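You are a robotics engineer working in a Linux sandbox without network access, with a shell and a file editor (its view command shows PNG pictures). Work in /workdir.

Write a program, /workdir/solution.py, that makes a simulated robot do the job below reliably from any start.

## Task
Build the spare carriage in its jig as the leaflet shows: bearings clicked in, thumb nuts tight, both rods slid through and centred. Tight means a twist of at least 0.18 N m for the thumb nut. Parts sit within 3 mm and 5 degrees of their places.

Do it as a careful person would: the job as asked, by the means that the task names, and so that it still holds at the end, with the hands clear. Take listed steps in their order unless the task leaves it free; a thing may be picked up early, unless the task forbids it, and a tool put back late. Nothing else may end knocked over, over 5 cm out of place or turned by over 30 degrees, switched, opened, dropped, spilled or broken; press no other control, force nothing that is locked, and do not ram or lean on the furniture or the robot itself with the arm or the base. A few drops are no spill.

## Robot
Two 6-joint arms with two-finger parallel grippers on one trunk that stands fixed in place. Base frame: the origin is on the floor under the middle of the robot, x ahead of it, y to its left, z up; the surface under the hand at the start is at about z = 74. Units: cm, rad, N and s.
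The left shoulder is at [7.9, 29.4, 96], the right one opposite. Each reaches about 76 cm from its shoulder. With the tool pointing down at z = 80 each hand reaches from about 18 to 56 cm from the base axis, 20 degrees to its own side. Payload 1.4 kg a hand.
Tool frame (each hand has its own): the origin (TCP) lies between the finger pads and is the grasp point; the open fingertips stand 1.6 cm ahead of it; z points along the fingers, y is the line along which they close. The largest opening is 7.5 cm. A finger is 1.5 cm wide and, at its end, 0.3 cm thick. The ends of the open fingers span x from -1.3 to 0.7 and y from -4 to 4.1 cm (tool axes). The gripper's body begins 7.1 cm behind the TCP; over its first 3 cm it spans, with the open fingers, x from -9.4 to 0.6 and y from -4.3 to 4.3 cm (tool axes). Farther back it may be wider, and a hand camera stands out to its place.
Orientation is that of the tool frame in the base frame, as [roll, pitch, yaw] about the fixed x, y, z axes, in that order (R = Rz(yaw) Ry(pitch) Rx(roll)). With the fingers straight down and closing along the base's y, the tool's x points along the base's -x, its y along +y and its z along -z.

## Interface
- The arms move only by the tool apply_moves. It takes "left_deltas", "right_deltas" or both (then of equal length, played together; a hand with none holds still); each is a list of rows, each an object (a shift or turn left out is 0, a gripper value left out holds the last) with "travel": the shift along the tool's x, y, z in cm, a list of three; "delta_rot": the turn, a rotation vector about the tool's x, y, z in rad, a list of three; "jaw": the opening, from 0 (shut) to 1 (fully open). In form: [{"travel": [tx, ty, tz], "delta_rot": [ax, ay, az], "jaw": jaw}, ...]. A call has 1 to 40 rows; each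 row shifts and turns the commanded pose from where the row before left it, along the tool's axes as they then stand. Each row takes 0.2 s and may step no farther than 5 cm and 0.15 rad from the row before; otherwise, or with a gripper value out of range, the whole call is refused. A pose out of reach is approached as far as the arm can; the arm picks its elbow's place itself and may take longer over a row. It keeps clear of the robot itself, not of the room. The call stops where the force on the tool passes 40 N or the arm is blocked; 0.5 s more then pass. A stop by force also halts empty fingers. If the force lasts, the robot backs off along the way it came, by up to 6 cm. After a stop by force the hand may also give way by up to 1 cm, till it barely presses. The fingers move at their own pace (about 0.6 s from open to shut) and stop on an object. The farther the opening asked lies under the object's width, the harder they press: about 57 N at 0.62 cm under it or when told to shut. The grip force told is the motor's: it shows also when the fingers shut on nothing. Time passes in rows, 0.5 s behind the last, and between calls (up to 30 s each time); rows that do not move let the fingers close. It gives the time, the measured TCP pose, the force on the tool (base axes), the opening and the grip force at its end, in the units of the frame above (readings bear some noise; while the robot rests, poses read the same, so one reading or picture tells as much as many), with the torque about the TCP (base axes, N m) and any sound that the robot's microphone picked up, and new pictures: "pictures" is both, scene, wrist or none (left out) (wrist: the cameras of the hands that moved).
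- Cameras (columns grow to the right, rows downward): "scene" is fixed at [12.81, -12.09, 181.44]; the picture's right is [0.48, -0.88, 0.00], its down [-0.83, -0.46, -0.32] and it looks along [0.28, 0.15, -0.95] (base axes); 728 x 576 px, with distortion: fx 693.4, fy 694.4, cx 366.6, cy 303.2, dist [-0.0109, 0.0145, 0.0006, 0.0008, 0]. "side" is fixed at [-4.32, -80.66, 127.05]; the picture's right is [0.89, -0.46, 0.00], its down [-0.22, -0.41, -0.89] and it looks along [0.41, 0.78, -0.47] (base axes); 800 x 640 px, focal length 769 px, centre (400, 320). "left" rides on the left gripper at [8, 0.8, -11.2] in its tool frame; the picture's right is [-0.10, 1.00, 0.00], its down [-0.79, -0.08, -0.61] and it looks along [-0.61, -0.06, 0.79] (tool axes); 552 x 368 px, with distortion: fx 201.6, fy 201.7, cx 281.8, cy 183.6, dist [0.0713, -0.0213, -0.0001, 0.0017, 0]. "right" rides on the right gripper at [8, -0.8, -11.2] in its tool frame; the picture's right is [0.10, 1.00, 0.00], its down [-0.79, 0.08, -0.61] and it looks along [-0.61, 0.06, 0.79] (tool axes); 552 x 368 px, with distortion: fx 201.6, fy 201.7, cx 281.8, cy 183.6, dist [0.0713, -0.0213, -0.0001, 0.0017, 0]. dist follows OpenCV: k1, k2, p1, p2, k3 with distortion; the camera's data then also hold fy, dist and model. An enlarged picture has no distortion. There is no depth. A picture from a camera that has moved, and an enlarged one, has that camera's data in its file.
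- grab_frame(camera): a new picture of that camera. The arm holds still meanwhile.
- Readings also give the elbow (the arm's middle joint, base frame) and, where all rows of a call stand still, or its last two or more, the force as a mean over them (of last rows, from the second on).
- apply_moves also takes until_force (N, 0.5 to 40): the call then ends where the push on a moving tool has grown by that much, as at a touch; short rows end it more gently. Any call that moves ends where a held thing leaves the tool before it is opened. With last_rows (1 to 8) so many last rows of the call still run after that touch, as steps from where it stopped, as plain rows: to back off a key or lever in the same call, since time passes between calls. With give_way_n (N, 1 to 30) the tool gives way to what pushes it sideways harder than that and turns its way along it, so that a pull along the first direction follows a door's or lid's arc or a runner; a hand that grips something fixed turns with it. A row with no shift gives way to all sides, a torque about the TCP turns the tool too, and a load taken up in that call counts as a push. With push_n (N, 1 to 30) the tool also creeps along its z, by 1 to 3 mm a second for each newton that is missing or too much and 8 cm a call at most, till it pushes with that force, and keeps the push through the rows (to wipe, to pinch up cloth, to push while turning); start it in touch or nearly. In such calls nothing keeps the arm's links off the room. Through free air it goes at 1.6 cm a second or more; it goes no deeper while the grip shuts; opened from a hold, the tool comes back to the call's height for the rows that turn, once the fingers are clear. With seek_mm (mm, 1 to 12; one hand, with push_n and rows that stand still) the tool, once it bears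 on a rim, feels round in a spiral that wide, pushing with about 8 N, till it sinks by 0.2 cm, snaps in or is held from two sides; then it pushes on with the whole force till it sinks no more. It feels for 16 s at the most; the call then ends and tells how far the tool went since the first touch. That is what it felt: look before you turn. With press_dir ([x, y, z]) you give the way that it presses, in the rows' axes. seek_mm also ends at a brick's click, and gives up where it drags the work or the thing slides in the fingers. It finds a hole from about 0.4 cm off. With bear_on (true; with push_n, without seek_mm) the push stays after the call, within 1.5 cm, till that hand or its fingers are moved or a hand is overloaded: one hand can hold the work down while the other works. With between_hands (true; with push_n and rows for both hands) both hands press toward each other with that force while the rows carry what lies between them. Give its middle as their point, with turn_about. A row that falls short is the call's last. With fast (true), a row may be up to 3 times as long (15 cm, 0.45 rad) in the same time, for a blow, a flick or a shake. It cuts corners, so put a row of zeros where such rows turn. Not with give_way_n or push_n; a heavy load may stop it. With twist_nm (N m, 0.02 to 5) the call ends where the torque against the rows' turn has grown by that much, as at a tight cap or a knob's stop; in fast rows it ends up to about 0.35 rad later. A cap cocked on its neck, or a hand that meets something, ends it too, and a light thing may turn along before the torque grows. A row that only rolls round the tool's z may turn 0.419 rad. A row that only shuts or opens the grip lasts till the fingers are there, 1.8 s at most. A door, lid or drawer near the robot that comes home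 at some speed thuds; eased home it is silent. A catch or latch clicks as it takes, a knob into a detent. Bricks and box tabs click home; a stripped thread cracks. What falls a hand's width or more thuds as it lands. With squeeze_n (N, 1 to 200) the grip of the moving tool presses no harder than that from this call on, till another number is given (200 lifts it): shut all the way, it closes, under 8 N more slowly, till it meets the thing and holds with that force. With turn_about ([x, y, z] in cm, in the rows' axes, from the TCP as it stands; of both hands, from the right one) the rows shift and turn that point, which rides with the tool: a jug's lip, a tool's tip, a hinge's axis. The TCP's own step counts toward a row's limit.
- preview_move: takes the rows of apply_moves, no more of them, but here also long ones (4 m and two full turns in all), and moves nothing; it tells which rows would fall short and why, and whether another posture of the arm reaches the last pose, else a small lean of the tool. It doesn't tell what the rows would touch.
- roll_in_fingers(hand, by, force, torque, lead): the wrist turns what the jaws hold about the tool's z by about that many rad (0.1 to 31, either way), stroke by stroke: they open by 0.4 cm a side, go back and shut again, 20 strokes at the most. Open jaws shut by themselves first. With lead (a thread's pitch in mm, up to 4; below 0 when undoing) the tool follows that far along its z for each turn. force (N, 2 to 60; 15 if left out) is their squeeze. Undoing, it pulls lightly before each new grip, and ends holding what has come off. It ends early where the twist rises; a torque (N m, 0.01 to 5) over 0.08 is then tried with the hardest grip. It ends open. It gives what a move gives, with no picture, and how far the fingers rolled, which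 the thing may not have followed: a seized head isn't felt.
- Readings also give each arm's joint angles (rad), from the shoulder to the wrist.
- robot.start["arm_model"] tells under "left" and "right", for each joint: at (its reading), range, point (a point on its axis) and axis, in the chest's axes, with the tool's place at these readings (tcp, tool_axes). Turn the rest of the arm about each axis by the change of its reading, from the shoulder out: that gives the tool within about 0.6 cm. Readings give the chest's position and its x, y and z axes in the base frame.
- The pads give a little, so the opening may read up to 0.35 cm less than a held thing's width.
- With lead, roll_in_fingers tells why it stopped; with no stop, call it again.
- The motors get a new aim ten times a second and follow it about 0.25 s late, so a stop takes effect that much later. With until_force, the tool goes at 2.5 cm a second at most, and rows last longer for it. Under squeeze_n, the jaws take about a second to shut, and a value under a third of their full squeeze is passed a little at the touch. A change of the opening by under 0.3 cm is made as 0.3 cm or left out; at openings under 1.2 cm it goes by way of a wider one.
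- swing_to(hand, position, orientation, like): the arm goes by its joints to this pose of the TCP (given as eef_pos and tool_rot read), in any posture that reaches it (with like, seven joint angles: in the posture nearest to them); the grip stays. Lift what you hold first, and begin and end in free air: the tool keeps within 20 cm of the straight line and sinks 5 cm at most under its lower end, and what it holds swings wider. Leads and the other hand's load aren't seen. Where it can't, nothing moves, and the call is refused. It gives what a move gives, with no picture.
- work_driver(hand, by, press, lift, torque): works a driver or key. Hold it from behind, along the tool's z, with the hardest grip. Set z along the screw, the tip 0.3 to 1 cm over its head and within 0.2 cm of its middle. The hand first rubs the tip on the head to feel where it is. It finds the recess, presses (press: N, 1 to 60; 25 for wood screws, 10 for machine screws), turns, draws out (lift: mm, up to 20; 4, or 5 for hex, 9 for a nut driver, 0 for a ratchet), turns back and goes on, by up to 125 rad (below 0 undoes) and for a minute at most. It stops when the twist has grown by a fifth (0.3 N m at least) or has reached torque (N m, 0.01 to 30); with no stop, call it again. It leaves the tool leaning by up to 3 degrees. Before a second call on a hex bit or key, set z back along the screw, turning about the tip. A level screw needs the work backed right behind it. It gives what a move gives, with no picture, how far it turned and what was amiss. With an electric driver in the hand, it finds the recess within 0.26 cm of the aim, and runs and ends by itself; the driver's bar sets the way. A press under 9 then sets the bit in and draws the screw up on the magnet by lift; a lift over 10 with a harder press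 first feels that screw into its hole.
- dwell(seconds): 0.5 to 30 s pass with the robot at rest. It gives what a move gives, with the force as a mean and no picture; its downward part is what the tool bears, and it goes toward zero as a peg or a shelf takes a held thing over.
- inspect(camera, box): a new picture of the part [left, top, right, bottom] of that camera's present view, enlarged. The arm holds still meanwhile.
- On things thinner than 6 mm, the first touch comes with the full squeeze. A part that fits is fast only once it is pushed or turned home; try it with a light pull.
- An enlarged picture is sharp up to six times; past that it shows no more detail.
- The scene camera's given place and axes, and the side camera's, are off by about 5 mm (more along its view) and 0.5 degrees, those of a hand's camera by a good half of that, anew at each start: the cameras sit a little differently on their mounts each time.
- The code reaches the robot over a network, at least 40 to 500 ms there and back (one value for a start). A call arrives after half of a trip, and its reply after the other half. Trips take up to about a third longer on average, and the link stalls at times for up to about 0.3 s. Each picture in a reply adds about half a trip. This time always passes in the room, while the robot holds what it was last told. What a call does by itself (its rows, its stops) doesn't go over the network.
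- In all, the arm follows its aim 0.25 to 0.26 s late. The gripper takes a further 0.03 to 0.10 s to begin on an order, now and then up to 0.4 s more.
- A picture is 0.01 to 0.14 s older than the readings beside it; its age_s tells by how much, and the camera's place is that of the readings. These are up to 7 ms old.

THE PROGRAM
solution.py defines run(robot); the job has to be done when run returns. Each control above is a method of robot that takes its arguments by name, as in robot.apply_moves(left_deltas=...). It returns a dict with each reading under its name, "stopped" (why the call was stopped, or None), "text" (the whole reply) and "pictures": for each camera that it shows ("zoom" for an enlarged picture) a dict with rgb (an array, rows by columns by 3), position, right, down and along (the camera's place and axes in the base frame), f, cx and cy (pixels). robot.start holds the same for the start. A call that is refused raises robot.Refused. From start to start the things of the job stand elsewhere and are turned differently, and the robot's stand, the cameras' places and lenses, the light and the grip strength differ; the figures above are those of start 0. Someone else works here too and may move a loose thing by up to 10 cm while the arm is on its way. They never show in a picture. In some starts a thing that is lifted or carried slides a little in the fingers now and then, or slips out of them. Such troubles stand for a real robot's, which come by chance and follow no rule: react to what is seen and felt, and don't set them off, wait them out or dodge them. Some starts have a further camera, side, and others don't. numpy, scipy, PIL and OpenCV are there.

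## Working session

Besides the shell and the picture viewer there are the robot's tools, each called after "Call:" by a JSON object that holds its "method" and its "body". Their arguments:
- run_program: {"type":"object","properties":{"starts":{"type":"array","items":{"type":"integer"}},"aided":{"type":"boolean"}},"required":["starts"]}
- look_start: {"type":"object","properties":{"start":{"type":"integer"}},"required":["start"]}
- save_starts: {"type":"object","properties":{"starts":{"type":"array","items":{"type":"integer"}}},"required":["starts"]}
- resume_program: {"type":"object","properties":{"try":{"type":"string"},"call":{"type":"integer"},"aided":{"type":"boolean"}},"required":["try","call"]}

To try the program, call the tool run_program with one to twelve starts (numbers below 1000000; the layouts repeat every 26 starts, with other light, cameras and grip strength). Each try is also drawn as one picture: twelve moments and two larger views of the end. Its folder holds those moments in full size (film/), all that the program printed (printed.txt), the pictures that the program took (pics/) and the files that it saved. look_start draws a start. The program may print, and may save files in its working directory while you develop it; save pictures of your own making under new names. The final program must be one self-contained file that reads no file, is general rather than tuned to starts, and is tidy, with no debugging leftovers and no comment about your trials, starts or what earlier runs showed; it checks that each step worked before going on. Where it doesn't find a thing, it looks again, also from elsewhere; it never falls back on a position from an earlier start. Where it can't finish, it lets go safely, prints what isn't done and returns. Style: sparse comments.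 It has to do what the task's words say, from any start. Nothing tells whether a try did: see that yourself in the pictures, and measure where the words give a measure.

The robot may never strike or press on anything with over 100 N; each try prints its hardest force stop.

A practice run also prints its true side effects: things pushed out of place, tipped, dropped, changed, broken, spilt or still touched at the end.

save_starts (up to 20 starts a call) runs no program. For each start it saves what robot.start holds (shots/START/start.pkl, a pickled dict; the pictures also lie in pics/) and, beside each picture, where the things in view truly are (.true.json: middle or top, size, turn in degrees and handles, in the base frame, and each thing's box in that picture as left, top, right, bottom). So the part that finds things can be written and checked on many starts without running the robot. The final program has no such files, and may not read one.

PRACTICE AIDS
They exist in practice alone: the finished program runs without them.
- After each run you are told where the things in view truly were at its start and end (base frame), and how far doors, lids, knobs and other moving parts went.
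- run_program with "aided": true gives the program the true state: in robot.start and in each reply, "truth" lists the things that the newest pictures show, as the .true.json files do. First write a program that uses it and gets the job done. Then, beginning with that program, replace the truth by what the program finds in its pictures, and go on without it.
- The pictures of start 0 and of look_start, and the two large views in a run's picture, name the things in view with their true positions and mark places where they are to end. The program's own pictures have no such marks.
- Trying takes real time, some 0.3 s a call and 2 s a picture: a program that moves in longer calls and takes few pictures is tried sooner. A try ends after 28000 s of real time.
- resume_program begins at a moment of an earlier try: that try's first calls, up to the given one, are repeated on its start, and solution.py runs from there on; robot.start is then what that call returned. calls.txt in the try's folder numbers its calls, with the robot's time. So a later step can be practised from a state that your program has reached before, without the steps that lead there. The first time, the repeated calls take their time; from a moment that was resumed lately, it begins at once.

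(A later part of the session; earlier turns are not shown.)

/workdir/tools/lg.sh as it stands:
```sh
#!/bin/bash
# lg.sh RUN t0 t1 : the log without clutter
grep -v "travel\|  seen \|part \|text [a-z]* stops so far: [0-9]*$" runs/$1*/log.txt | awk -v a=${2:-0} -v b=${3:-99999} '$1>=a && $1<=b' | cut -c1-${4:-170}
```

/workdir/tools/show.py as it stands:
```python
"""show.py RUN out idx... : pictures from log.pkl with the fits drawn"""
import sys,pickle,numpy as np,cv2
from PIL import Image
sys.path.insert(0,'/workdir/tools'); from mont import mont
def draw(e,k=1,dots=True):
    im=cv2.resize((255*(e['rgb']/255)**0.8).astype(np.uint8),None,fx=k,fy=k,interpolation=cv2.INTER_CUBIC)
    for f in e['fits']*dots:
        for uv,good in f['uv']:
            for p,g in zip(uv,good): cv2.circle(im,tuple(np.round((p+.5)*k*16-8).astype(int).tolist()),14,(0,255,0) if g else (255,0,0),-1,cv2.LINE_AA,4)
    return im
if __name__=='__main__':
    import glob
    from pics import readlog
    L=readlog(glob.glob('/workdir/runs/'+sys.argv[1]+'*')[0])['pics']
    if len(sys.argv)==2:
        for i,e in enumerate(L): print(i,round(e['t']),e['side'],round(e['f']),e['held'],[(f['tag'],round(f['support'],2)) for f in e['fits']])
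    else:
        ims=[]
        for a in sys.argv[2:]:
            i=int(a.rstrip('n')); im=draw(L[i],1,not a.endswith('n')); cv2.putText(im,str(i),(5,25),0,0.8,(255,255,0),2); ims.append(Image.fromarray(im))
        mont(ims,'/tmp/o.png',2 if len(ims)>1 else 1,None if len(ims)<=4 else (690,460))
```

```bash
cd /workdir && grep -n "def \|^class " src/e_find.py && sed -n '/^def covered/,$p' src/e_find.py | head -230
```

```text
9:def grid(z, cell=CELL, area=AREA):
14:def look_up(pic, image, points):
21:def scene(pic, things):
25:def shade(pic, bodies, margin=0.0):
40:def chroma(rgb):
45:def table_tint(pic, guess):
54:def off_table(pic):
59:def glare(pic):
65:def colours(pic):
75:def mosaic(pics, z):
86:def within(x, y, hx, hy):
90:def match(contrast, points, inside, around, yaws, size):
103:def covered(points, things, margin):
112:def find_slab(pics, z, hx, hy, taken):
120:def find_rod(pics, table, taken):
130:def find_leaflet(pics):
136:def find_table(pics):
146:def inset(table, points):
151:def find_jig(pic):
174:def rod_end(pics, pose, others, end, span):
179:        def strength(outline, points):
196:def rod_tip(pic, pose):
215:def nut_bore(pic, pose):
225:def attitudes(kind):
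232:def floor_at(things, point):
244:class PartFinder:
247:    def __init__(self, pic, things, table, doubt=0.5):
266:    def shows(self, point):
270:    def seeds(self):
281:    def kinds(self, uv, scale):
292:    def outlines(self, kind, uv, scale):
312:    def face(self, kind, pose):
323:    def shine(self, kind, pose):
331:    def likeness(self, kind, pose, grey):
349:    def part_at(self, point):
365:    def parts(self):
370:def distinct(things, apart=1.4):
def covered(points, things, margin):
    """Which points lie over or under these things."""
    mask = np.zeros(points.shape[:-1], bool)
    for thing in things:
        local, corners = thing.pose.inv()(points), thing.kind.points
        mask |= np.all(np.abs(local - (corners.max(0) + corners.min(0)) / 2)[..., :2] < np.ptp(corners, axis=0)[:2] / 2 + margin, -1)
    return mask


def find_slab(pics, z, hx, hy, taken):
    """Searches for a wooden or golden oblong away from the things already found."""
    view, points = mosaic(pics, z)
    contrast = np.where(covered(points, taken, 0.3), -0.3, view[..., 1] - view[..., 0]).astype(np.float32)
    return match(contrast, points, lambda x, y: within(x, y, hx, hy), lambda x, y: within(x, y, hx + 1.5, hy + 1.5),
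                 np.arange(-90, 90, 3) * RAD, math.ceil(math.hypot(hx, hy)) + 2)


def find_rod(pics, table, taken):
    """Searches for a long thin stripe on the table."""
    view, points = mosaic(pics, TABLE + 0.4)
    thin = cv2.morphologyEx(1 - view[..., 0], cv2.MORPH_TOPHAT, cv2.getStructuringElement(cv2.MORPH_ELLIPSE, (9, 9)))
    thin[covered(points, taken, 0.3) | (inset(table, points) < 0.5)] = 0
    merit, pose = match(2 * thin, points, lambda x, y: within(x, y, 0.4, 10), lambda x, y: within(x, y, 1.4, 11),
                        np.arange(-90, 90, 1.5) * RAD, 12)
    return merit, pose @ Pose(ALONG)


def find_leaflet(pics):
    view, points = mosaic(pics, TABLE)
    return match(view[..., 2] - view[..., 0], points, lambda x, y: within(x - 0.6, y, 0.6, 21),
                 lambda x, y: within(x + 0.4, y, 1.6, 23), np.arange(-45, 45, 1.5) * RAD, 24)


def find_table(pics):
    """The outline of the table's top, as far as it was seen."""
    view, points = mosaic(pics, TABLE)
    green = cv2.morphologyEx((view[..., 0] > 0.5).astype(np.uint8), cv2.MORPH_OPEN, np.ones((5, 5)))
    labels, n = ndimage.label(green)
    large = np.flatnonzero(np.bincount(labels.ravel(), minlength=n + 1)[1:] > 1500) + 1
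    hull = cv2.convexHull(points[np.isin(labels, large)][:, :2].astype(np.float32))
    return prism(cv2.approxPolyDP(hull, 0.4, True)[:, 0], TABLE - 1, TABLE, ANY)


def inset(table, points):
    """How far these points lie inside the table's outline."""
    return np.min(table.offsets[:-2] - points @ table.normals[:-2].T, -1)


def find_jig(pic):
    """Searches a picture for four dark clips on a yellow plate; gives the best fit."""
    cell = 0.4
    points = grid(DECK + 0.3, cell)
    warm, seen = look_up(pic, colours(pic)[..., 1], points)
    u, v = np.meshgrid(*[np.arange(-24, 25) * cell] * 2, indexing="ij")
    found = []
    for yaw in np.arange(-90, 90, 10) * RAD:
        for scale in (0.88, 1.0, 1.13):
            x, y = (np.abs(u * math.cos(a) + v * math.sin(a)) / scale for a in (yaw, yaw + math.pi / 2))
            clips = within(x - 4.2, y - 3.6, 1.0, 1.4)
            plate = within(x, y, 7, 7.5) & ~within(x - 4.2, y - 3.6, 1.5, 2.0)
            score = cv2.filter2D(warm * seen, -1, (plate / plate.sum() - clips / clips.sum()).astype(np.float32))
            i = np.unravel_index(score.argmax(), score.shape)
            found.append((score[i], yaw, scale, vec(*points[i][:2], DECK)))
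    fits = []
    for _, yaw, scale, place in sorted(found, key=lambda f: -f[0])[:6]:
        pose = pic.pose.inv() @ Pose(rot(yaw * UP), place)
        pose = slide(pic, JIG, Pose(pose.R, pose.p / scale), [pic.hand], 12, turns=np.arange(-2, 3) * 0.04)
        fits.append(Fit([pic], JIG, pose, stiffness(3, 0.08), [pic.hand], reaches=(10, 7, 4, 2.5)))
    return max(fits, key=lambda fit: fit.support * min(fit.count, 150))


def rod_end(pics, pose, others, end, span):
    """How far along the axis one end of a rod is seen from where it should be, and how clearly."""
    shifts, steps = np.arange(-span, span + 0.01, 0.04), vec(-1, 0, 1)
    score = -6 * np.abs(shifts) / span
    for pic in pics:
        def strength(outline, points):
            uv = pic.pixel(pose(points))
            return (ramp(outline.response(uv, steps, 1.0).max(1), 3, 14) - 0.4) * pic.inside(uv, 3)

        sides = Outline(pic, [cylinder(0.4, end * (10 - span), end * (10 + span), STEEL, n=16)], pose, others)
        sides.keep(np.abs(end * sides.points[:, 2] - 10) < span - 0.01)
        if len(sides.points):
            score += (end * (sides.points[:, 2] - shifts[:, None]) < 10) @ strength(sides, sides.points)
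        rim = Outline(pic, ROD.solids, pose, others, 2.0, margin=-100)
        rim.keep(end * rim.points[:, 2] > 9.85)
        if len(rim.points):
            score += [np.sum(strength(rim, rim.points + s * UP) - strength(rim, rim.points * (0.4, 0.4, 1) + s * UP))
                      for s in shifts]
    shift = shifts[score.argmax()]
    return shift, score.max() - score[np.abs(shifts - shift) > 0.35].max()


def rod_tip(pic, pose):
    """The shift across the view that takes a held rod's far end to where it is seen, or None."""
    eye, tip, axis = pose.inv().p, pose(9.9 * UP), pose.R[:, 2]
    facing = math.atan2(eye[1], eye[0]) + np.linspace(-1.35, 1.35, 19)
    rim = pose(np.c_[0.4 * np.cos(facing), 0.4 * np.sin(facing), np.full(19, 9.9)])
    shifts, way = np.arange(-1.1, 0.9, 0.02), unit(axis - unit(tip) * (unit(tip) @ axis))
    uv = pic.pixel(rim[:, None] + shifts[:, None] * way)
    side = pic.f / tip[2] * 0.04 * unit(np.diff(pic.pixel(rim[[0, -1]]), axis=0)[0])
    clear = np.all([np.isinf(cast(pic, [pic.hand], (uv + d).reshape(-1, 2))[0]) for d in (side, -side)], 0).reshape(19, -1)
    clear, colours = clear[:, 4:] & clear[:, :-4], sample(pic.smooth(1.0), uv)
    change = np.minimum(np.linalg.norm(colours[:, 4:] - colours[:, :-4], axis=2), 80)
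    strength = np.sum(change * clear, 0) / np.maximum(clear.sum(0), 1)
    peaks = np.flatnonzero((strength == ndimage.maximum_filter1d(strength, 9)) & (strength > max(15, 0.4 * strength.max())))
    note('  tip', [(round(shifts[2 + i], 2), int(strength[i]), int(clear[:, i].sum())) for i in peaks[:3]])  #DBG
    if len(peaks) and strength[peaks[0]] > 40 and clear[:, peaks[0]].sum() > 1:
        return shifts[2 + peaks[0]] * way
    return None


def nut_bore(pic, pose):
    """How clearly a nut's bore, in a plain face, is seen where this pose puts it: from 0 to 1."""
    facing, light = -unit(pose.p) @ pose.R[:, 2], np.log(pic.smooth(0.8) + 8)
    bore, around = (sample(light, pic.pixel(pose(ring(r, top if facing > 0 else -bottom, 24))))
                    for r, top, bottom in ((0.18, 0.65, 0.58), (0.53, 0.65, 0.65)))
    face = np.median(around, 0)
    contrast = np.percentile(np.linalg.norm(bore - face, axis=1), 40)
    return contrast / (contrast + np.percentile(np.linalg.norm(around - face, axis=1), 85) + 0.1) if abs(facing) > 0.25 else 0.6


def attitudes(kind):
    """The directions in which a loose part's axis may point."""
    rings = [(0, 1), (28, 6), (58, 10)] + ([(90, 12), (180, 1)] if kind is NUT else [(90, 24)])
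    return [math.cos(tilt * RAD) * UP + math.sin(tilt * RAD) * level(2 * math.pi * k / n)
            for tilt, n in rings for k in range(n // 2 if n == 24 else n)]


def floor_at(things, point):
    """The height of what a part at this place rests on."""
    tops = [TABLE]
    for t in things:
        if t.kind in (BOARD, HOLDER, CARRIAGE, COVER, COVER_REST, ROD_REST):
            slab, local = t.kind.solids[0].corners, t.pose.inv()(point)
            top = t.pose.p[2] + slab[:, 2].max()
            if within(local[0], local[1], *slab[:, :2].max(0)) and (t.kind is not COVER or point[2] > top - 1):
                tops.append(top + 0.3 * (t.kind is CARRIAGE and within(abs(local[0]) - 4.2, abs(local[1]) - 3.6, 0.9, 1.3)))
    return max(tops)


class PartFinder:
    """Finds small parts in one picture by their hue, and fits their outlines."""

    def __init__(self, pic, things, table, doubt=0.5):
        self.pic, self.things, self.table = pic, things, table
        seen = lambda kinds: scene(pic, [t for t in things if t.kind in kinds])
        self.hue = off_table(pic)
        wood = shade(pic, seen([BOARD, HOLDER, COVER, COVER_REST, ROD_REST]), doubt) > 0
        warm = wood & (colours(pic)[..., 1] > 0.8)
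        tint = np.median(self.hue[warm], 0) if warm.sum() > 400 else vec(0.34, -0.23)
        distance = np.linalg.norm(self.hue, axis=2)
        distance[wood] = np.minimum(distance, np.linalg.norm(self.hue - tint, axis=2) - 0.04)[wood]
        distance[wood & (glare(pic) > 0.5) & (self.hue[..., 1] > tint[1] - 0.15)] = 0
        mounted = scene(pic, [t for t in things if t.mounted])
        dark = [([s for s in solids if s.material[-1] != WOOD and s.material[-1] != GOLD], pose)
                for solids, pose in seen([CARRIAGE, HOLDER, ROD, LEAFLET])]
        self.hidden = np.maximum(shade(pic, dark + mounted, doubt), shade(pic, [pic.hand], 0.25))
        light = pic.smooth(0.8)[..., 1]
        black = ramp(light / np.median(light), 0.33, 0.22)
        self.odd = (np.maximum(ramp(distance, 0.06, 0.15), black) * (1 - self.hidden)).astype(np.float32)
        self.others = [pic.hand] + seen([BOARD, HOLDER, COVER])

    def shows(self, point):
        uv = self.pic.project(footprint(point, 1.0, 0.5))
        return self.pic.inside(uv).all() and sample(self.hidden, uv).mean() < 0.15

    def seeds(self):
        points = grid(TABLE + 1)
        odd, seen = look_up(self.pic, self.odd, points)
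        odd = cv2.GaussianBlur(odd * seen * (inset(self.table, points) > -0.5), (0, 0), 0.45 / CELL)
        peaks = (odd > 0.3) & (odd == cv2.dilate(odd, np.ones((9, 9))))
        found = []
        for point in points[peaks][np.argsort(-odd[peaks])]:
            if inset(self.table, point) > 0.3 and all(norm(point - p) > 1.3 for p in found):
                found.append(point)
        return found

    def kinds(self, uv, scale):
        """The kinds of part that have the hue seen here."""
        around = uv + 0.5 * scale * np.stack(np.meshgrid(*[np.linspace(-1, 1, 7)] * 2), -1)
        odd = sample(self.odd, around) > 0.5
        if odd.sum() < 6:
            return []
        red, blue = np.median(sample(self.hue, around)[odd], 0)
        if blue - red > 0.45:
            return [IDLER]
        return [NUT] if blue < -0.15 else [NUT, BEARING, SPACER]

    def outlines(self, kind, uv, scale):
        """Poses at which this kind's silhouette covers the odd pixels, the best first."""
        pic, k, m = self.pic, scale / 12, 48
        around = uv + k * np.stack(np.meshgrid(*[np.arange(-m, m + 1)] * 2), -1)
        known = (1 - sample(self.hidden, around)) * pic.inside(around)
        odd = (sample(self.odd, around) * known + 0.3 * (1 - known)).astype(np.float32)
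        floor, found = floor_at(self.things, pic.on_level(uv, TABLE + 1.3)), []
        for axis in attitudes(kind):
            z = floor + kind.extent(axis)
            pose, mask = Pose(about(axis), pic.on_level(uv, z)), np.zeros((69, 69), np.uint8)
            for s in kind.solids:
                px = (pic.project(pose(s.corners)) - uv) / k + 34
                cv2.fillConvexPoly(mask, cv2.convexHull(np.round(px * 8).astype(np.int32)), 1, shift=3)
            rim = cv2.dilate(mask, np.ones((9, 9))) - mask
            score = cv2.matchTemplate(odd, (mask / mask.sum() - rim / rim.sum()).astype(np.float32), cv2.TM_CCORR)
            v, u = np.unravel_index(score.argmax(), score.shape)
            usual = abs(axis[2]) < 0.1 if kind is BEARING else axis[2] > 0.99
            found.append((score[v, u] + 0.04 * usual, Pose(pose.R, pic.on_level(uv + k * vec(u - 14, v - 14), z))))
        return sorted(found, key=lambda f: -f[0])

    def face(self, kind, pose):
        """Brightness round the bore at the end that faces the camera, against the surroundings."""
        pic, light = self.pic, self.pic.smooth(0.8)[..., 1]
        facing = -unit(pose.p) @ pose.R[:, 2]
        uv = pic.pixel(pose(ring(0.8 if kind is NUT else 0.5, math.copysign(kind.half, facing), 16)))
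        uv = uv[pic.inside(uv) & (sample(self.hidden, uv) < 0.5)]
        near = (shade(pic, [(kind.solids, pose)], 1.5) > 0) & (self.odd < 0.2) & (self.hidden < 0.5)
        if abs(facing) < 0.3 or len(uv) < 6 or not near.any():
            return None
        return np.median(sample(light, uv)) / np.percentile((np.where(self.hue[..., 0] > 0.2, 0.85, 1) * light)[near], 70)

    def shine(self, kind, pose):
        """How streaky the part's side is, from 0 (matt) to 1 (polished)."""
        side = np.vstack([ring(kind.radius, z * kind.half, 48) for z in (-0.5, 0, 0.5)])
        front = (side * (1, 1, 0)) @ pose.R.T @ -unit(pose.p) > 0.45 * kind.radius
        light = np.log(sample(self.pic.smooth(0.8), self.pic.pixel(pose(side)))[:, 1] + 8)
        streaks = np.abs(light - np.roll(light, 2))[front & np.roll(front, 2)]
        return ramp(streaks.mean(), 0.07, 0.14) if len(streaks) > 8 else 0.5

    def likeness(self, kind, pose, grey):
        """A bearing shines and has dark ends, a spacer is matt and bright, and a nut is grey only where it glares."""
```

```bash
cd /workdir && cat tools/show2.py; python3 tools/show.py 026_start6261 | awk '$0 ~ /c31[5-7]|c37[0-4]|c288/' | head; python3 tools/show.py 026_start6261 | sed -n 120,135p
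```

```text
import sys,pickle,glob,numpy as np,cv2
from PIL import Image
sys.path.insert(0,'/workdir/tools'); from mont import mont; from show import draw; from pics import readlog
ims=[];C={}
for a in sys.argv[1:]:
    r,a=a.split(':')
    if r not in C: C[r]=readlog(glob.glob('/workdir/runs/*'+r+'*')[-1] if '_' in r else sorted(glob.glob('/workdir/runs/*start'+r))[-1])['pics']
    i=int(a.rstrip('n')); im=draw(C[r][i],1,not a.endswith('n')); cv2.putText(im,r+':'+str(i),(5,25),0,0.7,(255,255,0),2); ims.append(Image.fromarray(im))
mont(ims,'/tmp/o.png',2 if len(ims)<=4 else 3,None if len(ims)<=4 else (500,337))
119 544 left 425 None []
120 549 left 420 None []
121 549 left 425 None []
122 553 left 420 None []
123 553 left 425 None []
124 557 left 420 None []
125 557 left 425 None []
126 565 right 420 None []
127 565 right 425 None []
128 570 right 420 None []
129 570 right 425 None []
130 574 right 420 None []
131 574 right 425 None []
132 579 right 420 None []
133 579 right 425 None []
134 597 left 633 None [('refit', 0.85), ('seen', 0.98), ('seen', 0.92)]
```

```bash
cd /workdir && sed -n '/def likeness/,$p' src/e_find.py; python3 tools/show.py 026_start6261 | sed -n 104,112p; python3 tools/show2.py 6261:134 6261:135 6261:136 6261:136n
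```

```text
    def likeness(self, kind, pose, grey):
        """A bearing shines and has dark ends, a spacer is matt and bright, and a nut is grey only where it glares."""
        upward = abs((self.pic.pose.R @ pose.R)[2, 2])
        usual = 0.1 * (upward < 0.25 if kind is BEARING else upward > 0.95)
        if kind is NUT and self.pic.f / pose.p[2] > 25:
            usual += 0.6 * (nut_bore(self.pic, pose) - 0.8)
        if not grey:
            return usual
        if kind is BEARING:
            usual -= 0.18 * (1 - self.shine(kind, pose))
        elif kind is SPACER:
            usual -= 0.35 * self.shine(kind, pose) + 0.12 * (upward < 0.95)
        face = self.face(kind, pose)
        if face is None:
            return usual + {BEARING: 0.0, SPACER: -0.15, NUT: -0.6}[kind]
        bounds = {BEARING: (1.0, 0.65), SPACER: (0.5 + 0.1 * upward, 0.75 + 0.15 * upward), NUT: (1.0, 1.25)}[kind]
        return usual + 0.6 * ramp(face, *bounds) - 0.55

    def part_at(self, point):
        pic, uv = self.pic, self.pic.project(point)
        scale, found = pic.f / pic.pose.inv()(point)[2], []
        kinds = self.kinds(uv, scale)
        for kind in kinds:
            for rank, (score, pose) in enumerate(self.outlines(kind, uv, scale)):
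                if score > 0.4 and (rank < 2 or kinds == [NUT] and scale > 25 and all(t.merit < 2 for t in found)):
                    firm = stiffness(vec(0.5, 0.5, 0.3), 0.15, pic.pose.R.T)
                    fit = Fit([pic], kind.solids, pic.pose.inv() @ pose, firm, self.others, spacing=max(1.5, scale / 12),
                              reaches=(max(3, 0.3 * scale), max(2.5, 0.12 * scale), 2.5))
                    merit = score + fit.support * min(1, fit.count / 40) + self.likeness(kind, fit.pose, len(kinds) > 1)
                    known = any(t.kind is kind and not t.mounted and norm(t.pose.p - pose.p) < 1.5 for t in self.things)
                    found.append(Thing(kind, pic.pose @ fit.pose, merit + 0.12 * known))
                    found[-1].info = (score, fit.support, fit.count, merit); found[-1].fit = fit  #DBG
        return max(found, key=lambda t: t.merit, default=None)

    def parts(self):
        found = [self.part_at(seed) for seed in self.seeds()]
        return distinct([t for t in found if t and t.merit > 1.15])


def distinct(things, apart=1.4):
    """The best of those that stand at one place."""
    kept = []
    for thing in sorted(things, key=lambda t: -t.merit):
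        if all(norm((thing.pose.p - t.pose.p)[:2]) > apart for t in kept):
            kept.append(thing)
    return kept
103 494 left 1216 None [('seated', 0.82)]
104 500 left 739 None [('refit', 0.69), ('seen', 0.97), ('seen', 1.0)]
105 502 left 739 None [('refit', 0.71), ('seen', 0.96), ('seen', 0.81)]
106 507 left 420 None []
107 507 left 425 None []
108 511 left 420 None []
109 511 left 425 None []
110 516 left 420 None []
111 516 left 425 None []
```

View /tmp/o.png

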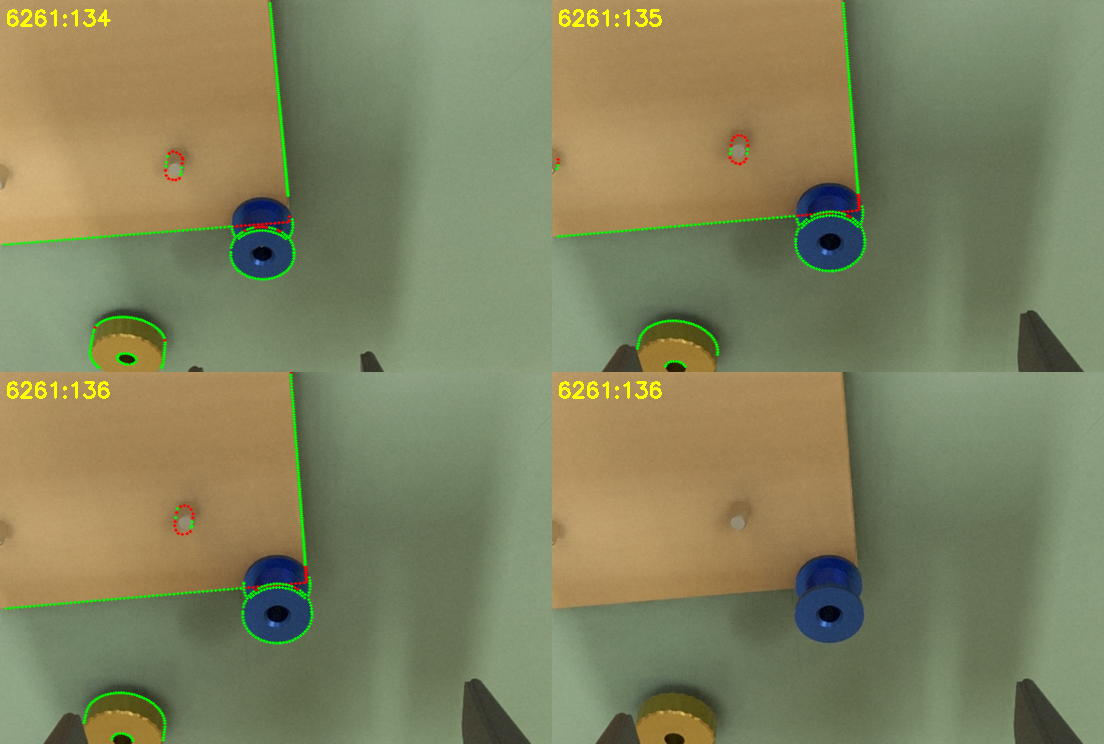

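```bash
cd /workdir && ls -t tools exp | head -60; cat tools/pics.py; cat mk.sh; sed -n '/def loadrun/,$p' /tmp/lib.py
```

```text
exp:
dbg0.py
full1.py
r2.py
r1.py
short1.py
noise.py
x2.py
x1.py
e5.py
h0.py
e4.py
e3.py
e2.py
e1.py

tools:
mock.py
load.py
show2.py
show.py
pics.py
ed.py
tip2.py
tq.py
lg.sh
tr.py
surveys.py
refine.py
planall.py
mont.py
lay.py
evall.py
ev.py
dbg.py
cam.py
import pickle,glob,os,numpy as np
from PIL import Image
class Entry(dict):
    def __missing__(s,k):
        if k=='rgb': return np.array(Image.open(s['file']).convert('RGB'))
        raise KeyError(k)
def readlog(d):
    L=pickle.load(open(d+'/log.pkl','rb'))
    fs=sorted(glob.glob(d+'/pics/*zoom.png'),key=lambda f:int(os.path.basename(f).split('_')[0]))
    L['pics']=[Entry(e,file=f) for e,f in zip(L['pics'],fs[len(fs)-len(L['pics']):])]
    return L
#!/bin/bash
# mk.sh [run-folder call] [extra.py]
cd /workdir; cat src/*.py exp/dbg0.py tools/refine.py tools/dbg.py tools/load.py > /tmp/lib.py
cat src/*.py exp/dbg0.py > solution.py
if [ -d "$1" ]; then python - "$1" "$2" >> solution.py <<'P'
import sys,pickle,base64,zlib
S=pickle.load(open(sys.argv[1]+'/states.pkl','rb')); c=int(sys.argv[2])
print('import base64,zlib\nRESUME=(%d,pickle.loads(zlib.decompress(base64.b64decode(%r))))'%(c,base64.b64encode(zlib.compress(pickle.dumps(S[c])))))
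P
shift; shift; fi
for f in "$@"; do cat $f >> solution.py; done
def loadrun(name,call=None,only=None):
    import glob
    d=glob.glob('/workdir/runs/'+name+'*')[0]
    import sys; sys.path.insert(0,'/workdir/tools'); from pics import readlog
    L=readlog(d); pics=[]
    for i,e in enumerate(L['pics']):
        if only is not None and i not in only: pics.append(None); continue
        pic=mkpic(e); pic.tint=e['tint']; pic.links=e['links']; pic.side=e['side']; pic.eye=Pose(*e['eye']); pic.hand=(finger_solids(e['width']),pic.eye.inv()); pic.e=e; pic.n=i; pics.append(pic)
    PICS[:]=[dict(fits=[]) for _ in pics]
    S=pickle.load(open(d+'/states.pkl','rb'))
    job,extra=restore(None,S[call or min(S)])
    return job,pics,L
```

```bash
cd /workdir && grep -n "CHECKPOINT rod\|pop\|snap" runs/026_start6242/log.txt | cut -c1-140 | tail -30
```

```text
68:   151 c90    text right heard: snap
69:   151 c90 press 14 snap [-0.08 -0.06  0.07] [4.8, 1.5, 19.2] [0.   0.11 0.06 0.   0.   0.  ]
95:   202 c125    text right heard: snap
96:   202 c125 press 16 snap [0.22 0.01 0.17] [2.2, -0.9, 20.6] [0.01 0.12 0.07 0.   0.   0.  ]
129:   270 c177    text right heard: snap
130:   270 c177 press 16 snap [0.46 0.12 0.16] [4.8, 0.4, 20.5] [0.01 0.11 0.06 0.   0.   0.  ]
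156:   335 c216    text right heard: snap
157:   335 c216 press 16 snap [0.54 0.07 0.23] [3.2, -0.9, 21.6] [0.01 0.11 0.06 0.   0.   0.  ]
478:  1374 c737 CHECKPOINT rod call 737
588:  1632 c868    text right heard: pop
589:  1632 c868 fed -7.52 to -7.40 spin 0.000 stir 0.000 [-0.02 -0.    0.07] [0.014, -0.04, -0.001, 0.007, -0.037, 0.013] pop
590:  1635 c869 fed -7.43 to -6.20 spin 0.000 stir 0.000 [-0.12 -0.01  0.23] [0.033, -0.037, 0.006, -0.019, -0.029, 0.023] pop
591:  1637 c870 fed -8.61 to -8.63 spin -0.021 stir 0.000 [-0.04  0.01  0.27] [-0.007, -0.035, -0.004, 0.006, -0.022, -0.011] pop
593:  1643 c872 fed -8.25 to -8.30 spin 0.000 stir 0.012 [-0.01  0.    0.18] [-0.009, -0.035, -0.012, 0.016, -0.022, 0.012] pop
595:  1648 c874 fed -7.77 to -7.40 spin -0.021 stir 0.012 [-0.2   0.    0.16] [-0.006, -0.036, -0.002, -0.007, -0.024, 0.015] pop
596:  1654 c875 fed -6.63 to -6.20 spin -0.014 stir 0.012 [-0.01  0.01  0.01] [-0.002, -0.039, -0.008, 0.01, -0.015, 0.016] pop
887:  2158 c1231 CHECKPOINT rod call 1231
```

```bash
cd /workdir && tools/lg.sh 026_start6242 1374 1900 160 | grep -v "^ *[0-9]* c[0-9]*   tip\|sight\|held rod" | head -170
```

```text
  1374 c737 CHECKPOINT rod call 737
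  1374 c737 plan rod [ 44.7  -39.37  76.  ] [0.05 1.   0.  ] right margin 1.00 merit 2.68 z [-0.03 -0.57 -0.82] y [ 1.   -0.05  0.  ]
  1383 c740 refit rod [0.72 0.73 0.29 0.73 0.25 0.5 ] 602 own 0.79 189 [ 0.03 -0.2  -0.03 -0.27  0.07 -1.51]
  1383 c740 plan rod [ 44.73 -39.56  76.  ] [0.08 1.   0.  ] right margin 1.00 merit 2.65 z [-0.05 -0.57 -0.82] y [ 1.   -0.08  0.  ]
  1388 c743 refit rod [0.61 0.63 0.37 0.59 0.3  0.32] 494 own 0.68 140 [ 0.07  0.08  0.07 -0.32  0.01 -0.02]
  1392 c746 at grip [-0.01  0.02 -0.08]
  1394 c747 shut 0.68 of 0.80
  1396 c749 CHECKPOINT held call 749
  1414 c759 register [0.88] 400 [ 0.11 -0.11  0.06  0.27 -0.2   0.14]
  1414 c759 line up [ 0.33 -0.18  0.3 ] [-0.11  0.    0.22]
  1419 c762 lined 0 [ 0.   -0.01 -0.04]
  1422 c763   feel 0 1.14 -0.02 0.06 lead 0.15 [10.3, -3.5, -2.9]
  1422 c764 register [0.89] 470 [ 0.02  0.   -0.03 -0.33 -0.11  0.16]
  1424 c765 fed -12.52 to -12.60 spin 0.000 stir 0.000 [0.05 0.   0.04] [0.01, -0.042, 0.013, -0.015, -0.021, 0.017] 
  1427 c766 fed -11.40 to -11.40 spin 0.000 stir 0.000 [-0.02  0.    0.07] [0.011, -0.037, 0.004, -0.007, -0.023, 0.012] 
  1429 c767 fed -10.29 to -10.20 spin 0.000 stir 0.000 [ 0.05 -0.    0.16] [0.01, -0.041, 0.016, -0.018, 0.011, 0.013] 
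  1429 c768 register [0.84] 572 [ 0.01  0.11  0.11  0.37  0.04 -0.1 ]
  1431 c769 fed -9.23 to -9.20 spin 0.000 stir 0.000 [ 0.05 -0.   -0.03] [0.009, -0.041, 0.012, -0.012, -0.024, 0.013] 
  1434 c770 fed -8.61 to -8.30 spin 0.000 stir 0.000 [-0.01 -0.    0.  ] [0.015, -0.035, -0.002, -0.0, -0.026, 0.011] 
  1434 c771 register [0.82] 552 [-0.05 -0.01 -0.08 -0.06  0.03 -0.15]
  1436 c772 fed -7.49 to -7.40 spin 0.000 stir 0.000 [ 0.04 -0.    0.03] [0.013, -0.039, 0.005, -0.003, -0.028, 0.012] 
  1438 c773 fed -7.13 to -6.20 spin 0.000 stir 0.000 [ 0.06 -0.    0.13] [0.029, -0.037, 0.007, -0.014, -0.044, 0.026] 
  1440 c774 fed -8.15 to -8.33 spin -0.014 stir 0.000 [ 0.1  -0.    0.03] [-0.017, -0.044, 0.014, 0.003, -0.032, -0.015] 
  1440 c775 register [0.84] 577 [-0.01 -0.09 -0.01  0.07  0.07 -0.3 ]
  1443 c776 fed -7.44 to -7.40 spin 0.000 stir 0.000 [ 0.02 -0.    0.02] [0.012, -0.045, 0.013, -0.006, -0.033, 0.012] 
  1445 c777 fed -7.17 to -6.20 spin 0.000 stir 0.000 [ 0.01 -0.    0.13] [0.03, -0.042, 0.011, -0.016, -0.048, 0.028] 
  1447 c778 fed -8.21 to -8.37 spin -0.014 stir 0.000 [0.03 0.   0.01] [-0.014, -0.047, 0.011, -0.002, -0.028, -0.013] 
  1447 c779 register [0.84] 601 [ 0.01  0.01  0.04 -0.05 -0.31 -0.06]
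  1453 c780 fed -7.68 to -7.40 spin 0.000 stir 0.012 [0.05 0.   0.  ] [-0.01, -0.043, -0.004, 0.014, -0.029, 0.011] 
  1459 c781 fed -7.34 to -6.20 spin 0.000 stir 0.012 [ 0.03 -0.    0.12] [0.002, -0.042, 0.006, -0.01, -0.048, 0.028] 
  1461 c782 fed -8.46 to -8.54 spin -0.021 stir 0.000 [ 0.03 -0.   -0.06] [-0.014, -0.05, 0.009, 0.004, -0.03, -0.02] 
  1461 c783 register [0.83] 585 [ 0.01 -0.01 -0.01 -0.03  0.2  -0.04]
  1467 c784 fed -7.69 to -7.40 spin 0.000 stir 0.024 [ 0.07 -0.    0.04] [-0.011, -0.048, 0.006, 0.006, -0.032, 0.011] 
  1472 c785 fed -7.35 to -6.20 spin 0.000 stir 0.024 [ 0.08 -0.01  0.14] [0.001, -0.044, 0.007, -0.005, -0.053, 0.029] 
  1474 c786 fed -8.59 to -8.55 spin -0.021 stir 0.000 [ 0.03 -0.   -0.05] [-0.012, -0.05, 0.007, 0.009, -0.03, -0.014] 
  1474 c787 register [0.83] 579 [ 0.    0.01  0.   -0.01  0.05  0.03]
  1480 c788 fed -7.74 to -7.40 spin -0.014 stir 0.024 [-0.    0.    0.07] [-0.009, -0.049, 0.004, 0.008, -0.033, 0.012] 
  1485 c789 fed -7.09 to -6.20 spin -0.014 stir 0.024 [ 0.01 -0.    0.1 ] [-0.002, -0.049, 0.01, -0.007, -0.045, 0.025] 
  1487 c790 fed -8.27 to -8.29 spin 0.000 stir 0.000 [0.04 0.   0.  ] [-0.011, 0.018, -0.023, 0.019, -0.026, -0.011] 
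  1490 c791 fed -9.01 to -8.90 spin 0.000 stir 0.000 [ 0.11 -0.    0.06] [-0.011, 0.018, -0.021, 0.02, 0.009, -0.016] 
  1492 c792 fed -9.77 to -9.80 spin 0.000 stir 0.000 [ 0.  0. -0.] [-0.012, 0.015, -0.02, 0.019, -0.026, -0.01] 
  1494 c793 fed -10.70 to -10.80 spin 0.000 stir 0.000 [-0.03  0.   -0.  ] [-0.014, 0.018, -0.029, 0.029, -0.01, -0.015] 
  1496 c794 fed -11.86 to -12.00 spin 0.000 stir 0.000 [-0.05  0.    0.01] [-0.015, 0.019, -0.034, 0.034, -0.008, -0.014] 
  1498 c795 fed -13.19 to -13.20 spin 0.000 stir 0.000 [-0.07  0.    0.05] [-0.012, 0.017, -0.03, 0.029, -0.011, -0.011] 
  1505 c802 register [0.91] 489 [-0.08  0.04  0.06 -0.1   0.11  0.45]
  1505 c802 line up [ 0.04  0.33 -0.02] [-0.16  0.4   0.64]
  1512 c807 lined 0 [ 0.08 -0.   -0.02]
  1515 c808   feel 0 1.02 -0.08 0.05 lead 0.15 [10.7, -4.0, -4.1]
  1515 c809 register [0.89] 386 [ 0.04 -0.05 -0.11 -0.2  -0.18  0.3 ]
  1518 c810 fed -12.69 to -12.60 spin -0.007 stir 0.000 [ 0.06 -0.    0.07] [0.013, -0.037, 0.005, -0.006, -0.023, 0.011] 
  1520 c811 fed -11.59 to -11.40 spin 0.000 stir 0.000 [ 0.04 -0.    0.08] [0.015, -0.033, -0.002, 0.002, -0.008, 0.012] 
  1522 c812 fed -10.32 to -10.20 spin 0.000 stir 0.000 [ 0.03 -0.    0.07] [0.014, -0.038, 0.01, -0.007, -0.005, 0.01] 
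  1522 c813 register [0.86] 544 [ 0.04  0.1   0.06  0.26  0.02 -0.06]
  1524 c814 fed -9.11 to -9.20 spin 0.000 stir 0.000 [ 0.03 -0.   -0.01] [0.008, -0.041, 0.011, -0.006, -0.027, 0.006] 
  1527 c815 fed -8.23 to -8.30 spin 0.000 stir 0.000 [ 0.02 -0.    0.02] [0.009, -0.042, 0.012, -0.008, -0.028, 0.006] 
  1527 c816 register [0.84] 552 [-0.06  0.   -0.06  0.14  0.05 -0.23]
  1529 c817 fed -7.71 to -7.40 spin 0.000 stir 0.000 [ 0.01 -0.    0.04] [0.017, -0.038, 0.002, -0.001, -0.028, 0.011] 
  1532 c818 fed -7.33 to -6.20 spin 0.000 stir 0.000 [ 0.06 -0.01  0.2 ] [0.028, -0.036, 0.01, -0.02, -0.012, 0.03] 
  1534 c819 fed -8.76 to -8.53 spin -0.014 stir 0.000 [ 0.03 -0.    0.04] [-0.007, -0.04, 0.005, -0.002, -0.033, -0.011] 
  1534 c820 register [0.84] 577 [ 0.04 -0.08  0.02 -0.08 -0.01 -0.23]
  1536 c821 fed -7.46 to -7.40 spin 0.000 stir 0.000 [ 0.01 -0.    0.08] [0.013, -0.036, -0.004, 0.008, -0.017, 0.006] 
  1538 c822 fed -7.26 to -6.20 spin 0.000 stir 0.000 [ 0.01 -0.01  0.19] [0.027, -0.032, 0.001, -0.011, -0.013, 0.026] 
  1541 c823 fed -8.34 to -8.46 spin -0.021 stir 0.000 [-0.   -0.    0.16] [-0.013, -0.038, 0.008, -0.003, -0.031, -0.021] 
  1541 c824 register [0.75] 595 [-0.01 -0.02  0.07 -0.01 -0.84 -0.07]
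  1546 c825 fed -7.77 to -7.40 spin 0.000 stir 0.012 [ 0.1 -0.  -0. ] [-0.009, -0.042, 0.005, 0.001, -0.038, 0.013] 
  1552 c826 fed -7.48 to -6.20 spin 0.000 stir 0.012 [ 0.09 -0.01  0.04] [0.004, -0.035, 0.001, -0.005, -0.057, 0.025] 
  1554 c827 fed -8.75 to -8.68 spin -0.021 stir 0.000 [ 0.06 -0.    0.08] [-0.01, -0.039, 0.007, -0.002, -0.033, -0.018] 
  1554 c828 register [0.75] 571 [ 0.01  0.02  0.04 -0.02 -0.44 -0.03]
  1560 c829 fed -8.67 to -8.30 spin -0.014 stir 0.024 [ 0.12 -0.   -0.11] [-0.01, -0.043, 0.004, 0.005, -0.043, 0.016] 
  1560 c830 register [0.83] 551 [ 0.12 -0.14  0.01  0.27  1.15 -0.34]
  1565 c831 fed -7.72 to -7.40 spin 0.000 stir 0.024 [ 0.09 -0.    0.15] [-0.01, -0.041, 0.004, 0.0, -0.037, 0.012] 
  1571 c832 fed -7.24 to -6.20 spin 0.000 stir 0.024 [-0.03 -0.01  0.07] [-0.0, -0.025, -0.02, 0.016, -0.056, 0.023] 
  1573 c833 fed -7.62 to -8.44 spin 0.000 stir 0.000 [ 0.03  0.   -0.12] [-0.025, 0.018, -0.026, 0.033, -0.023, -0.019] 
  1573 c834 register [0.81] 534 [-0.13  0.09 -0.11 -0.17  0.25  0.05]
  1579 c835 fed -7.46 to -6.20 spin 0.021 stir 0.024 [ 0.05 -0.01  0.16] [0.002, -0.032, 0.003, -0.01, -0.063, 0.027] 
  1581 c836 fed -8.00 to -8.66 spin -0.021 stir 0.000 [0.08 0.   0.14] [-0.021, -0.043, 0.012, -0.001, -0.022, -0.018] 
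  1583 c837 fed -8.78 to -8.90 spin -0.014 stir 0.000 [0.06 0.   0.  ] [-0.011, -0.046, 0.012, -0.005, -0.033, -0.015] 
  1585 c838 fed -9.69 to -9.80 spin -0.021 stir 0.000 [ 0.1  -0.   -0.04] [-0.012, -0.047, 0.011, -0.0, -0.032, -0.01] 
  1587 c839 fed -10.45 to -10.80 spin 0.000 stir 0.000 [ 0.03  0.   -0.  ] [-0.018, 0.023, -0.03, 0.031, 0.015, -0.015] 
  1589 c840 fed -11.78 to -12.00 spin 0.000 stir 0.000 [-0.02  0.   -0.02] [-0.016, 0.024, -0.034, 0.035, 0.016, -0.015] 
  1592 c841 fed -13.51 to -13.20 spin 0.000 stir 0.000 [-0.13 -0.    0.08] [-0.008, 0.03, -0.042, 0.038, 0.007, -0.015] 
  1598 c848 register [0.87] 470 [-0.05  0.08  0.09  0.15  0.08  0.43]
  1598 c848 line up [0.16 0.18 0.01] [-0.52  0.14  0.64]
  1604 c852 lined 0.20 [-0.01  0.   -0.02]
  1607 c853   feel 0 -0.00 -0.15 -0.04 lead 0.15 [8.7, -7.7, -1.5]
  1609 c854   feel 0 0.08 0.60 0.10 lead 0.00 [-1.4, 0.7, -4.5]
  1612 c855   feel 0.10 0.28 -0.17 0.07 lead 0.10 [1.0, -2.6, 2.0]
  1614 c856   feel -0.10 1.21 0.16 -0.01 lead 0.21 [-1.1, -0.1, -6.0]
  1614 c857 register [0.78] 475 [-0.07  0.17  0.16  0.01 -0.84  0.95]
  1616 c858 fed -13.11 to -12.60 spin 0.000 stir 0.000 [ 0.13 -0.01 -0.11] [0.017, -0.043, 0.01, -0.006, -0.035, 0.017] 
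  1618 c859 fed -11.81 to -11.40 spin 0.000 stir 0.000 [ 0.07 -0.01 -0.24] [0.016, -0.042, 0.005, -0.001, -0.03, 0.018] 
  1620 c860 fed -10.49 to -10.20 spin 0.000 stir 0.000 [ 0.09 -0.   -0.22] [0.016, -0.048, 0.009, 0.002, -0.032, 0.017] 
  1620 c861 register [0.8] 473 [ 0.09 -0.13 -0.26 -0.28  0.54 -0.02]
  1623 c862 fed -9.40 to -9.20 spin 0.000 stir 0.000 [-0.   -0.    0.09] [0.016, -0.041, 0.002, 0.006, -0.014, 0.012] 
  1625 c863 fed -8.44 to -8.30 spin 0.000 stir 0.000 [ 0.05 -0.    0.14] [0.015, -0.043, 0.008, -0.002, -0.01, 0.017] 
  1625 c864 register [0.84] 598 [-0.02  0.14  0.08  0.29  0.02 -0.14]
  1628 c865 fed -8.41 to -7.40 spin 0.000 stir 0.000 [-0.04 -0.01  0.02] [0.028, -0.038, -0.0, 0.0, -0.048, 0.015] 
  1630 c866 fed -8.84 to -9.61 spin -0.021 stir 0.000 [0.12 0.   0.15] [-0.025, -0.041, 0.005, 0.01, -0.022, -0.018] 
  1630 c867 register [0.63 0.76] 559 [ 0.01 -0.29  0.09  0.34 -1.25 -0.68]
  1632 c868    text right heard: pop
  1632 c868 fed -7.52 to -7.40 spin 0.000 stir 0.000 [-0.02 -0.    0.07] [0.014, -0.04, -0.001, 0.007, -0.037, 0.013] pop
  1635 c869 fed -7.43 to -6.20 spin 0.000 stir 0.000 [-0.12 -0.01  0.23] [0.033, -0.037, 0.006, -0.019, -0.029, 0.023] pop
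  1637 c870 fed -8.61 to -8.63 spin -0.021 stir 0.000 [-0.04  0.01  0.27] [-0.007, -0.035, -0.004, 0.006, -0.022, -0.011] pop
  1637 c871 register [0.71] 525 [ 0.09  0.12 -0.17 -0.32  0.89 -0.2 ]
  1643 c872 fed -8.25 to -8.30 spin 0.000 stir 0.012 [-0.01  0.    0.18] [-0.009, -0.035, -0.012, 0.016, -0.022, 0.012] pop
  1643 c873 register [0.74] 657 [-0.01  0.02  0.04 -0.27  0.3   0.04]
  1648 c874 fed -7.77 to -7.40 spin -0.021 stir 0.012 [-0.2   0.    0.16] [-0.006, -0.036, -0.002, -0.007, -0.024, 0.015] pop
  1654 c875 fed -6.63 to -6.20 spin -0.014 stir 0.012 [-0.01  0.01  0.01] [-0.002, -0.039, -0.008, 0.01, -0.015, 0.016] pop
  1658 c878 CHECKPOINT let go call 878
  1658 c878 click right 10.00 50.41
  1671 c883 press 6  [ 0.3  -0.15  0.03] [3.4, -0.5, 11.1] [0.   0.06 0.03 0.   0.   0.  ]
  1673 c884 press 14  [ 0.52 -0.12  0.42] [5.1, -0.1, 19.5] [0.01 0.11 0.04 0.01 0.   0.  ]
  1674 c885 press 16  [ 0.66 -0.09  0.53] [4.8, 0.0, 21.6] [0.01 0.12 0.06 0.   0.   0.  ]
  1676 c886 press 18  [ 0.55 -0.15  0.47] [-1.7, -1.2, 22.9] [ 0.01  0.13  0.07  0.01 -0.    0.  ]
  1678 c887 press 20  [ 0.77 -0.1   0.63] [1.7, -1.2, 25.4] [0.01 0.14 0.07 0.   0.   0.  ]
  1679 c888 press 22  [ 0.82 -0.1   0.66] [-1.8, -1.5, 27.3] [ 0.01  0.15  0.08  0.   -0.    0.  ]
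  1681 c889 press 24  [ 0.85 -0.12  0.68] [4.3, -0.7, 29.0] [0.01 0.16 0.09 0.   0.   0.  ]
  1682 c890 press 26  [ 1.01 -0.09  0.99] [-1.4, -1.5, 29.1] [0.01 0.17 0.09 0.01 0.   0.01]
  1686 c892 click right 15.00 52.62
  1697 c900 press 6  [ 0.03  0.06 -0.08] [4.1, 1.2, 11.7] [ 0.    0.06  0.03  0.   -0.    0.  ]
  1698 c901 press 14  [0.06 0.07 0.07] [2.8, 1.8, 20.4] [0.   0.11 0.06 0.   0.   0.  ]
  1700 c902 press 16  [0.12 0.11 0.15] [2.8, -0.1, 21.3] [ 0.    0.12  0.06  0.   -0.    0.  ]
  1701 c903 press 18  [0.32 0.19 0.41] [3.3, 0.2, 23.2] [0.   0.13 0.06 0.01 0.   0.  ]
  1703 c904 press 20  [0.35 0.2  0.53] [3.1, 0.7, 25.3] [0.   0.15 0.07 0.01 0.   0.  ]
  1704 c905 press 22  [0.36 0.19 0.53] [-0.5, -1.2, 27.6] [0.   0.15 0.08 0.   0.   0.  ]
  1706 c906 press 24  [0.38 0.18 0.62] [2.5, 0.5, 29.6] [0.01 0.17 0.08 0.01 0.   0.01]
  1707 c907 press 26  [0.5  0.22 0.9 ] [-0.6, 0.2, 29.8] [ 0.01  0.17  0.09  0.   -0.    0.  ]
  1711 c909 click right 10.00 50.41
  1723 c917 press 6  [0.16 0.   0.13] [0.5, 0.6, 7.0] [ 0.    0.05  0.03  0.01  0.   -0.  ]
  1724 c918 press 14  [ 0.25 -0.    0.33] [2.6, 1.0, 18.3] [ 0.    0.1   0.06  0.    0.   -0.  ]
  1726 c919 press 16  [0.3  0.01 0.39] [3.9, 0.6, 20.8] [-0.    0.12  0.07  0.   -0.   -0.  ]
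  1727 c920 press 18  [ 0.32 -0.03  0.42] [-0.2, -0.6, 23.5] [ 0.    0.13  0.07 -0.   -0.   -0.  ]
  1729 c921 press 20  [0.5  0.02 0.62] [-0.2, -0.4, 23.2] [ 0.    0.14  0.07  0.   -0.   -0.  ]
  1730 c922 press 22  [0.54 0.03 0.66] [1.1, 0.3, 26.0] [ 0.    0.15  0.08  0.   -0.   -0.  ]
  1732 c923 press 24  [0.6  0.02 0.83] [2.0, 1.2, 28.6] [ 0.    0.16  0.09  0.   -0.   -0.  ]
  1734 c924 press 26  [0.74 0.06 1.13] [2.3, 1.5, 29.1] [ 0.    0.17  0.1   0.   -0.   -0.  ]
  1737 c926 click right 15.00 52.62
  1749 c933 press 6  [ 0.06  0.03 -0.06] [3.0, 0.7, 10.1] [-0.    0.06  0.03  0.01 -0.    0.  ]
  1751 c934 press 14  [0.09 0.04 0.02] [-1.2, -1.0, 17.5] [0.   0.11 0.06 0.   0.   0.  ]
  1752 c935 press 16  [0.13 0.05 0.1 ] [3.1, 1.2, 21.2] [0.   0.12 0.06 0.   0.   0.01]
  1754 c936 press 18  [0.24 0.09 0.22] [1.9, -0.1, 22.7] [0.   0.13 0.07 0.   0.   0.01]
  1755 c937 press 20  [0.26 0.1  0.28] [-0.8, -0.9, 24.3] [ 0.    0.14  0.08  0.   -0.    0.01]
  1757 c938 press 22  [0.29 0.11 0.34] [-2.2, -0.8, 25.9] [0.   0.16 0.08 0.   0.   0.01]
  1758 c939 press 24  [0.35 0.13 0.53] [1.1, 0.2, 28.7] [0.   0.17 0.09 0.   0.   0.01]
  1760 c940    text right stopped in row 4 (right hand): the arm was blocked (hand on something outside); the commanded pose is now the measured one
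  1764 c943 shift right [ 0.01  0.57 -0.82] [0.11 6.55 0.  ]
  1780 c950 at grip [-0.01  0.   -0.17]
  1782 c951 shut 0.03
  1791 c955   end -1 2.00 2.00 3.72
  1791 c956   end 1 2.00 -2.00 0.40
  1791 c957   end -1 8.00 5.36 0.54
  1791 c958   end 1 8.00 0.00 0.27
  1794 c961   end -1 2.00 0.56 0.05
  1794 c962   end 1 2.00 -1.76 13.53
  1798 c965   end -1 2.00 1.32 3.41
  1798 c966   end 1 2.00 -0.52 6.21
  1798 c967   end -1 8.00 1.80 2.46
  1798 c968   end 1 8.00 -3.52 6.04
  1802 c971   end -1 2.00 2.00 0.78
  1802 c972   end 1 2.00 -0.96 10.53
  1802 c972 offset -3.01
  1802 c972 shift right [ 0.01  0.57 -0.82] [0.05 3.01 0.  ]
  1820 c981 at grip [-0.01 -0.01 -0.01]
  1822 c982 shut 0.09
  1831 c987   end -1 2.00 2.00 3.12
  1831 c988   end 1 2.00 -1.32 1.97
  1831 c989   end -1 8.00 2.52 1.04
  1831 c990   end 1 8.00 -5.64 0.33
  1835 c993   end -1 2.00 1.24 0.00
  1835 c994   end 1 2.00 -2.00 2.96
```

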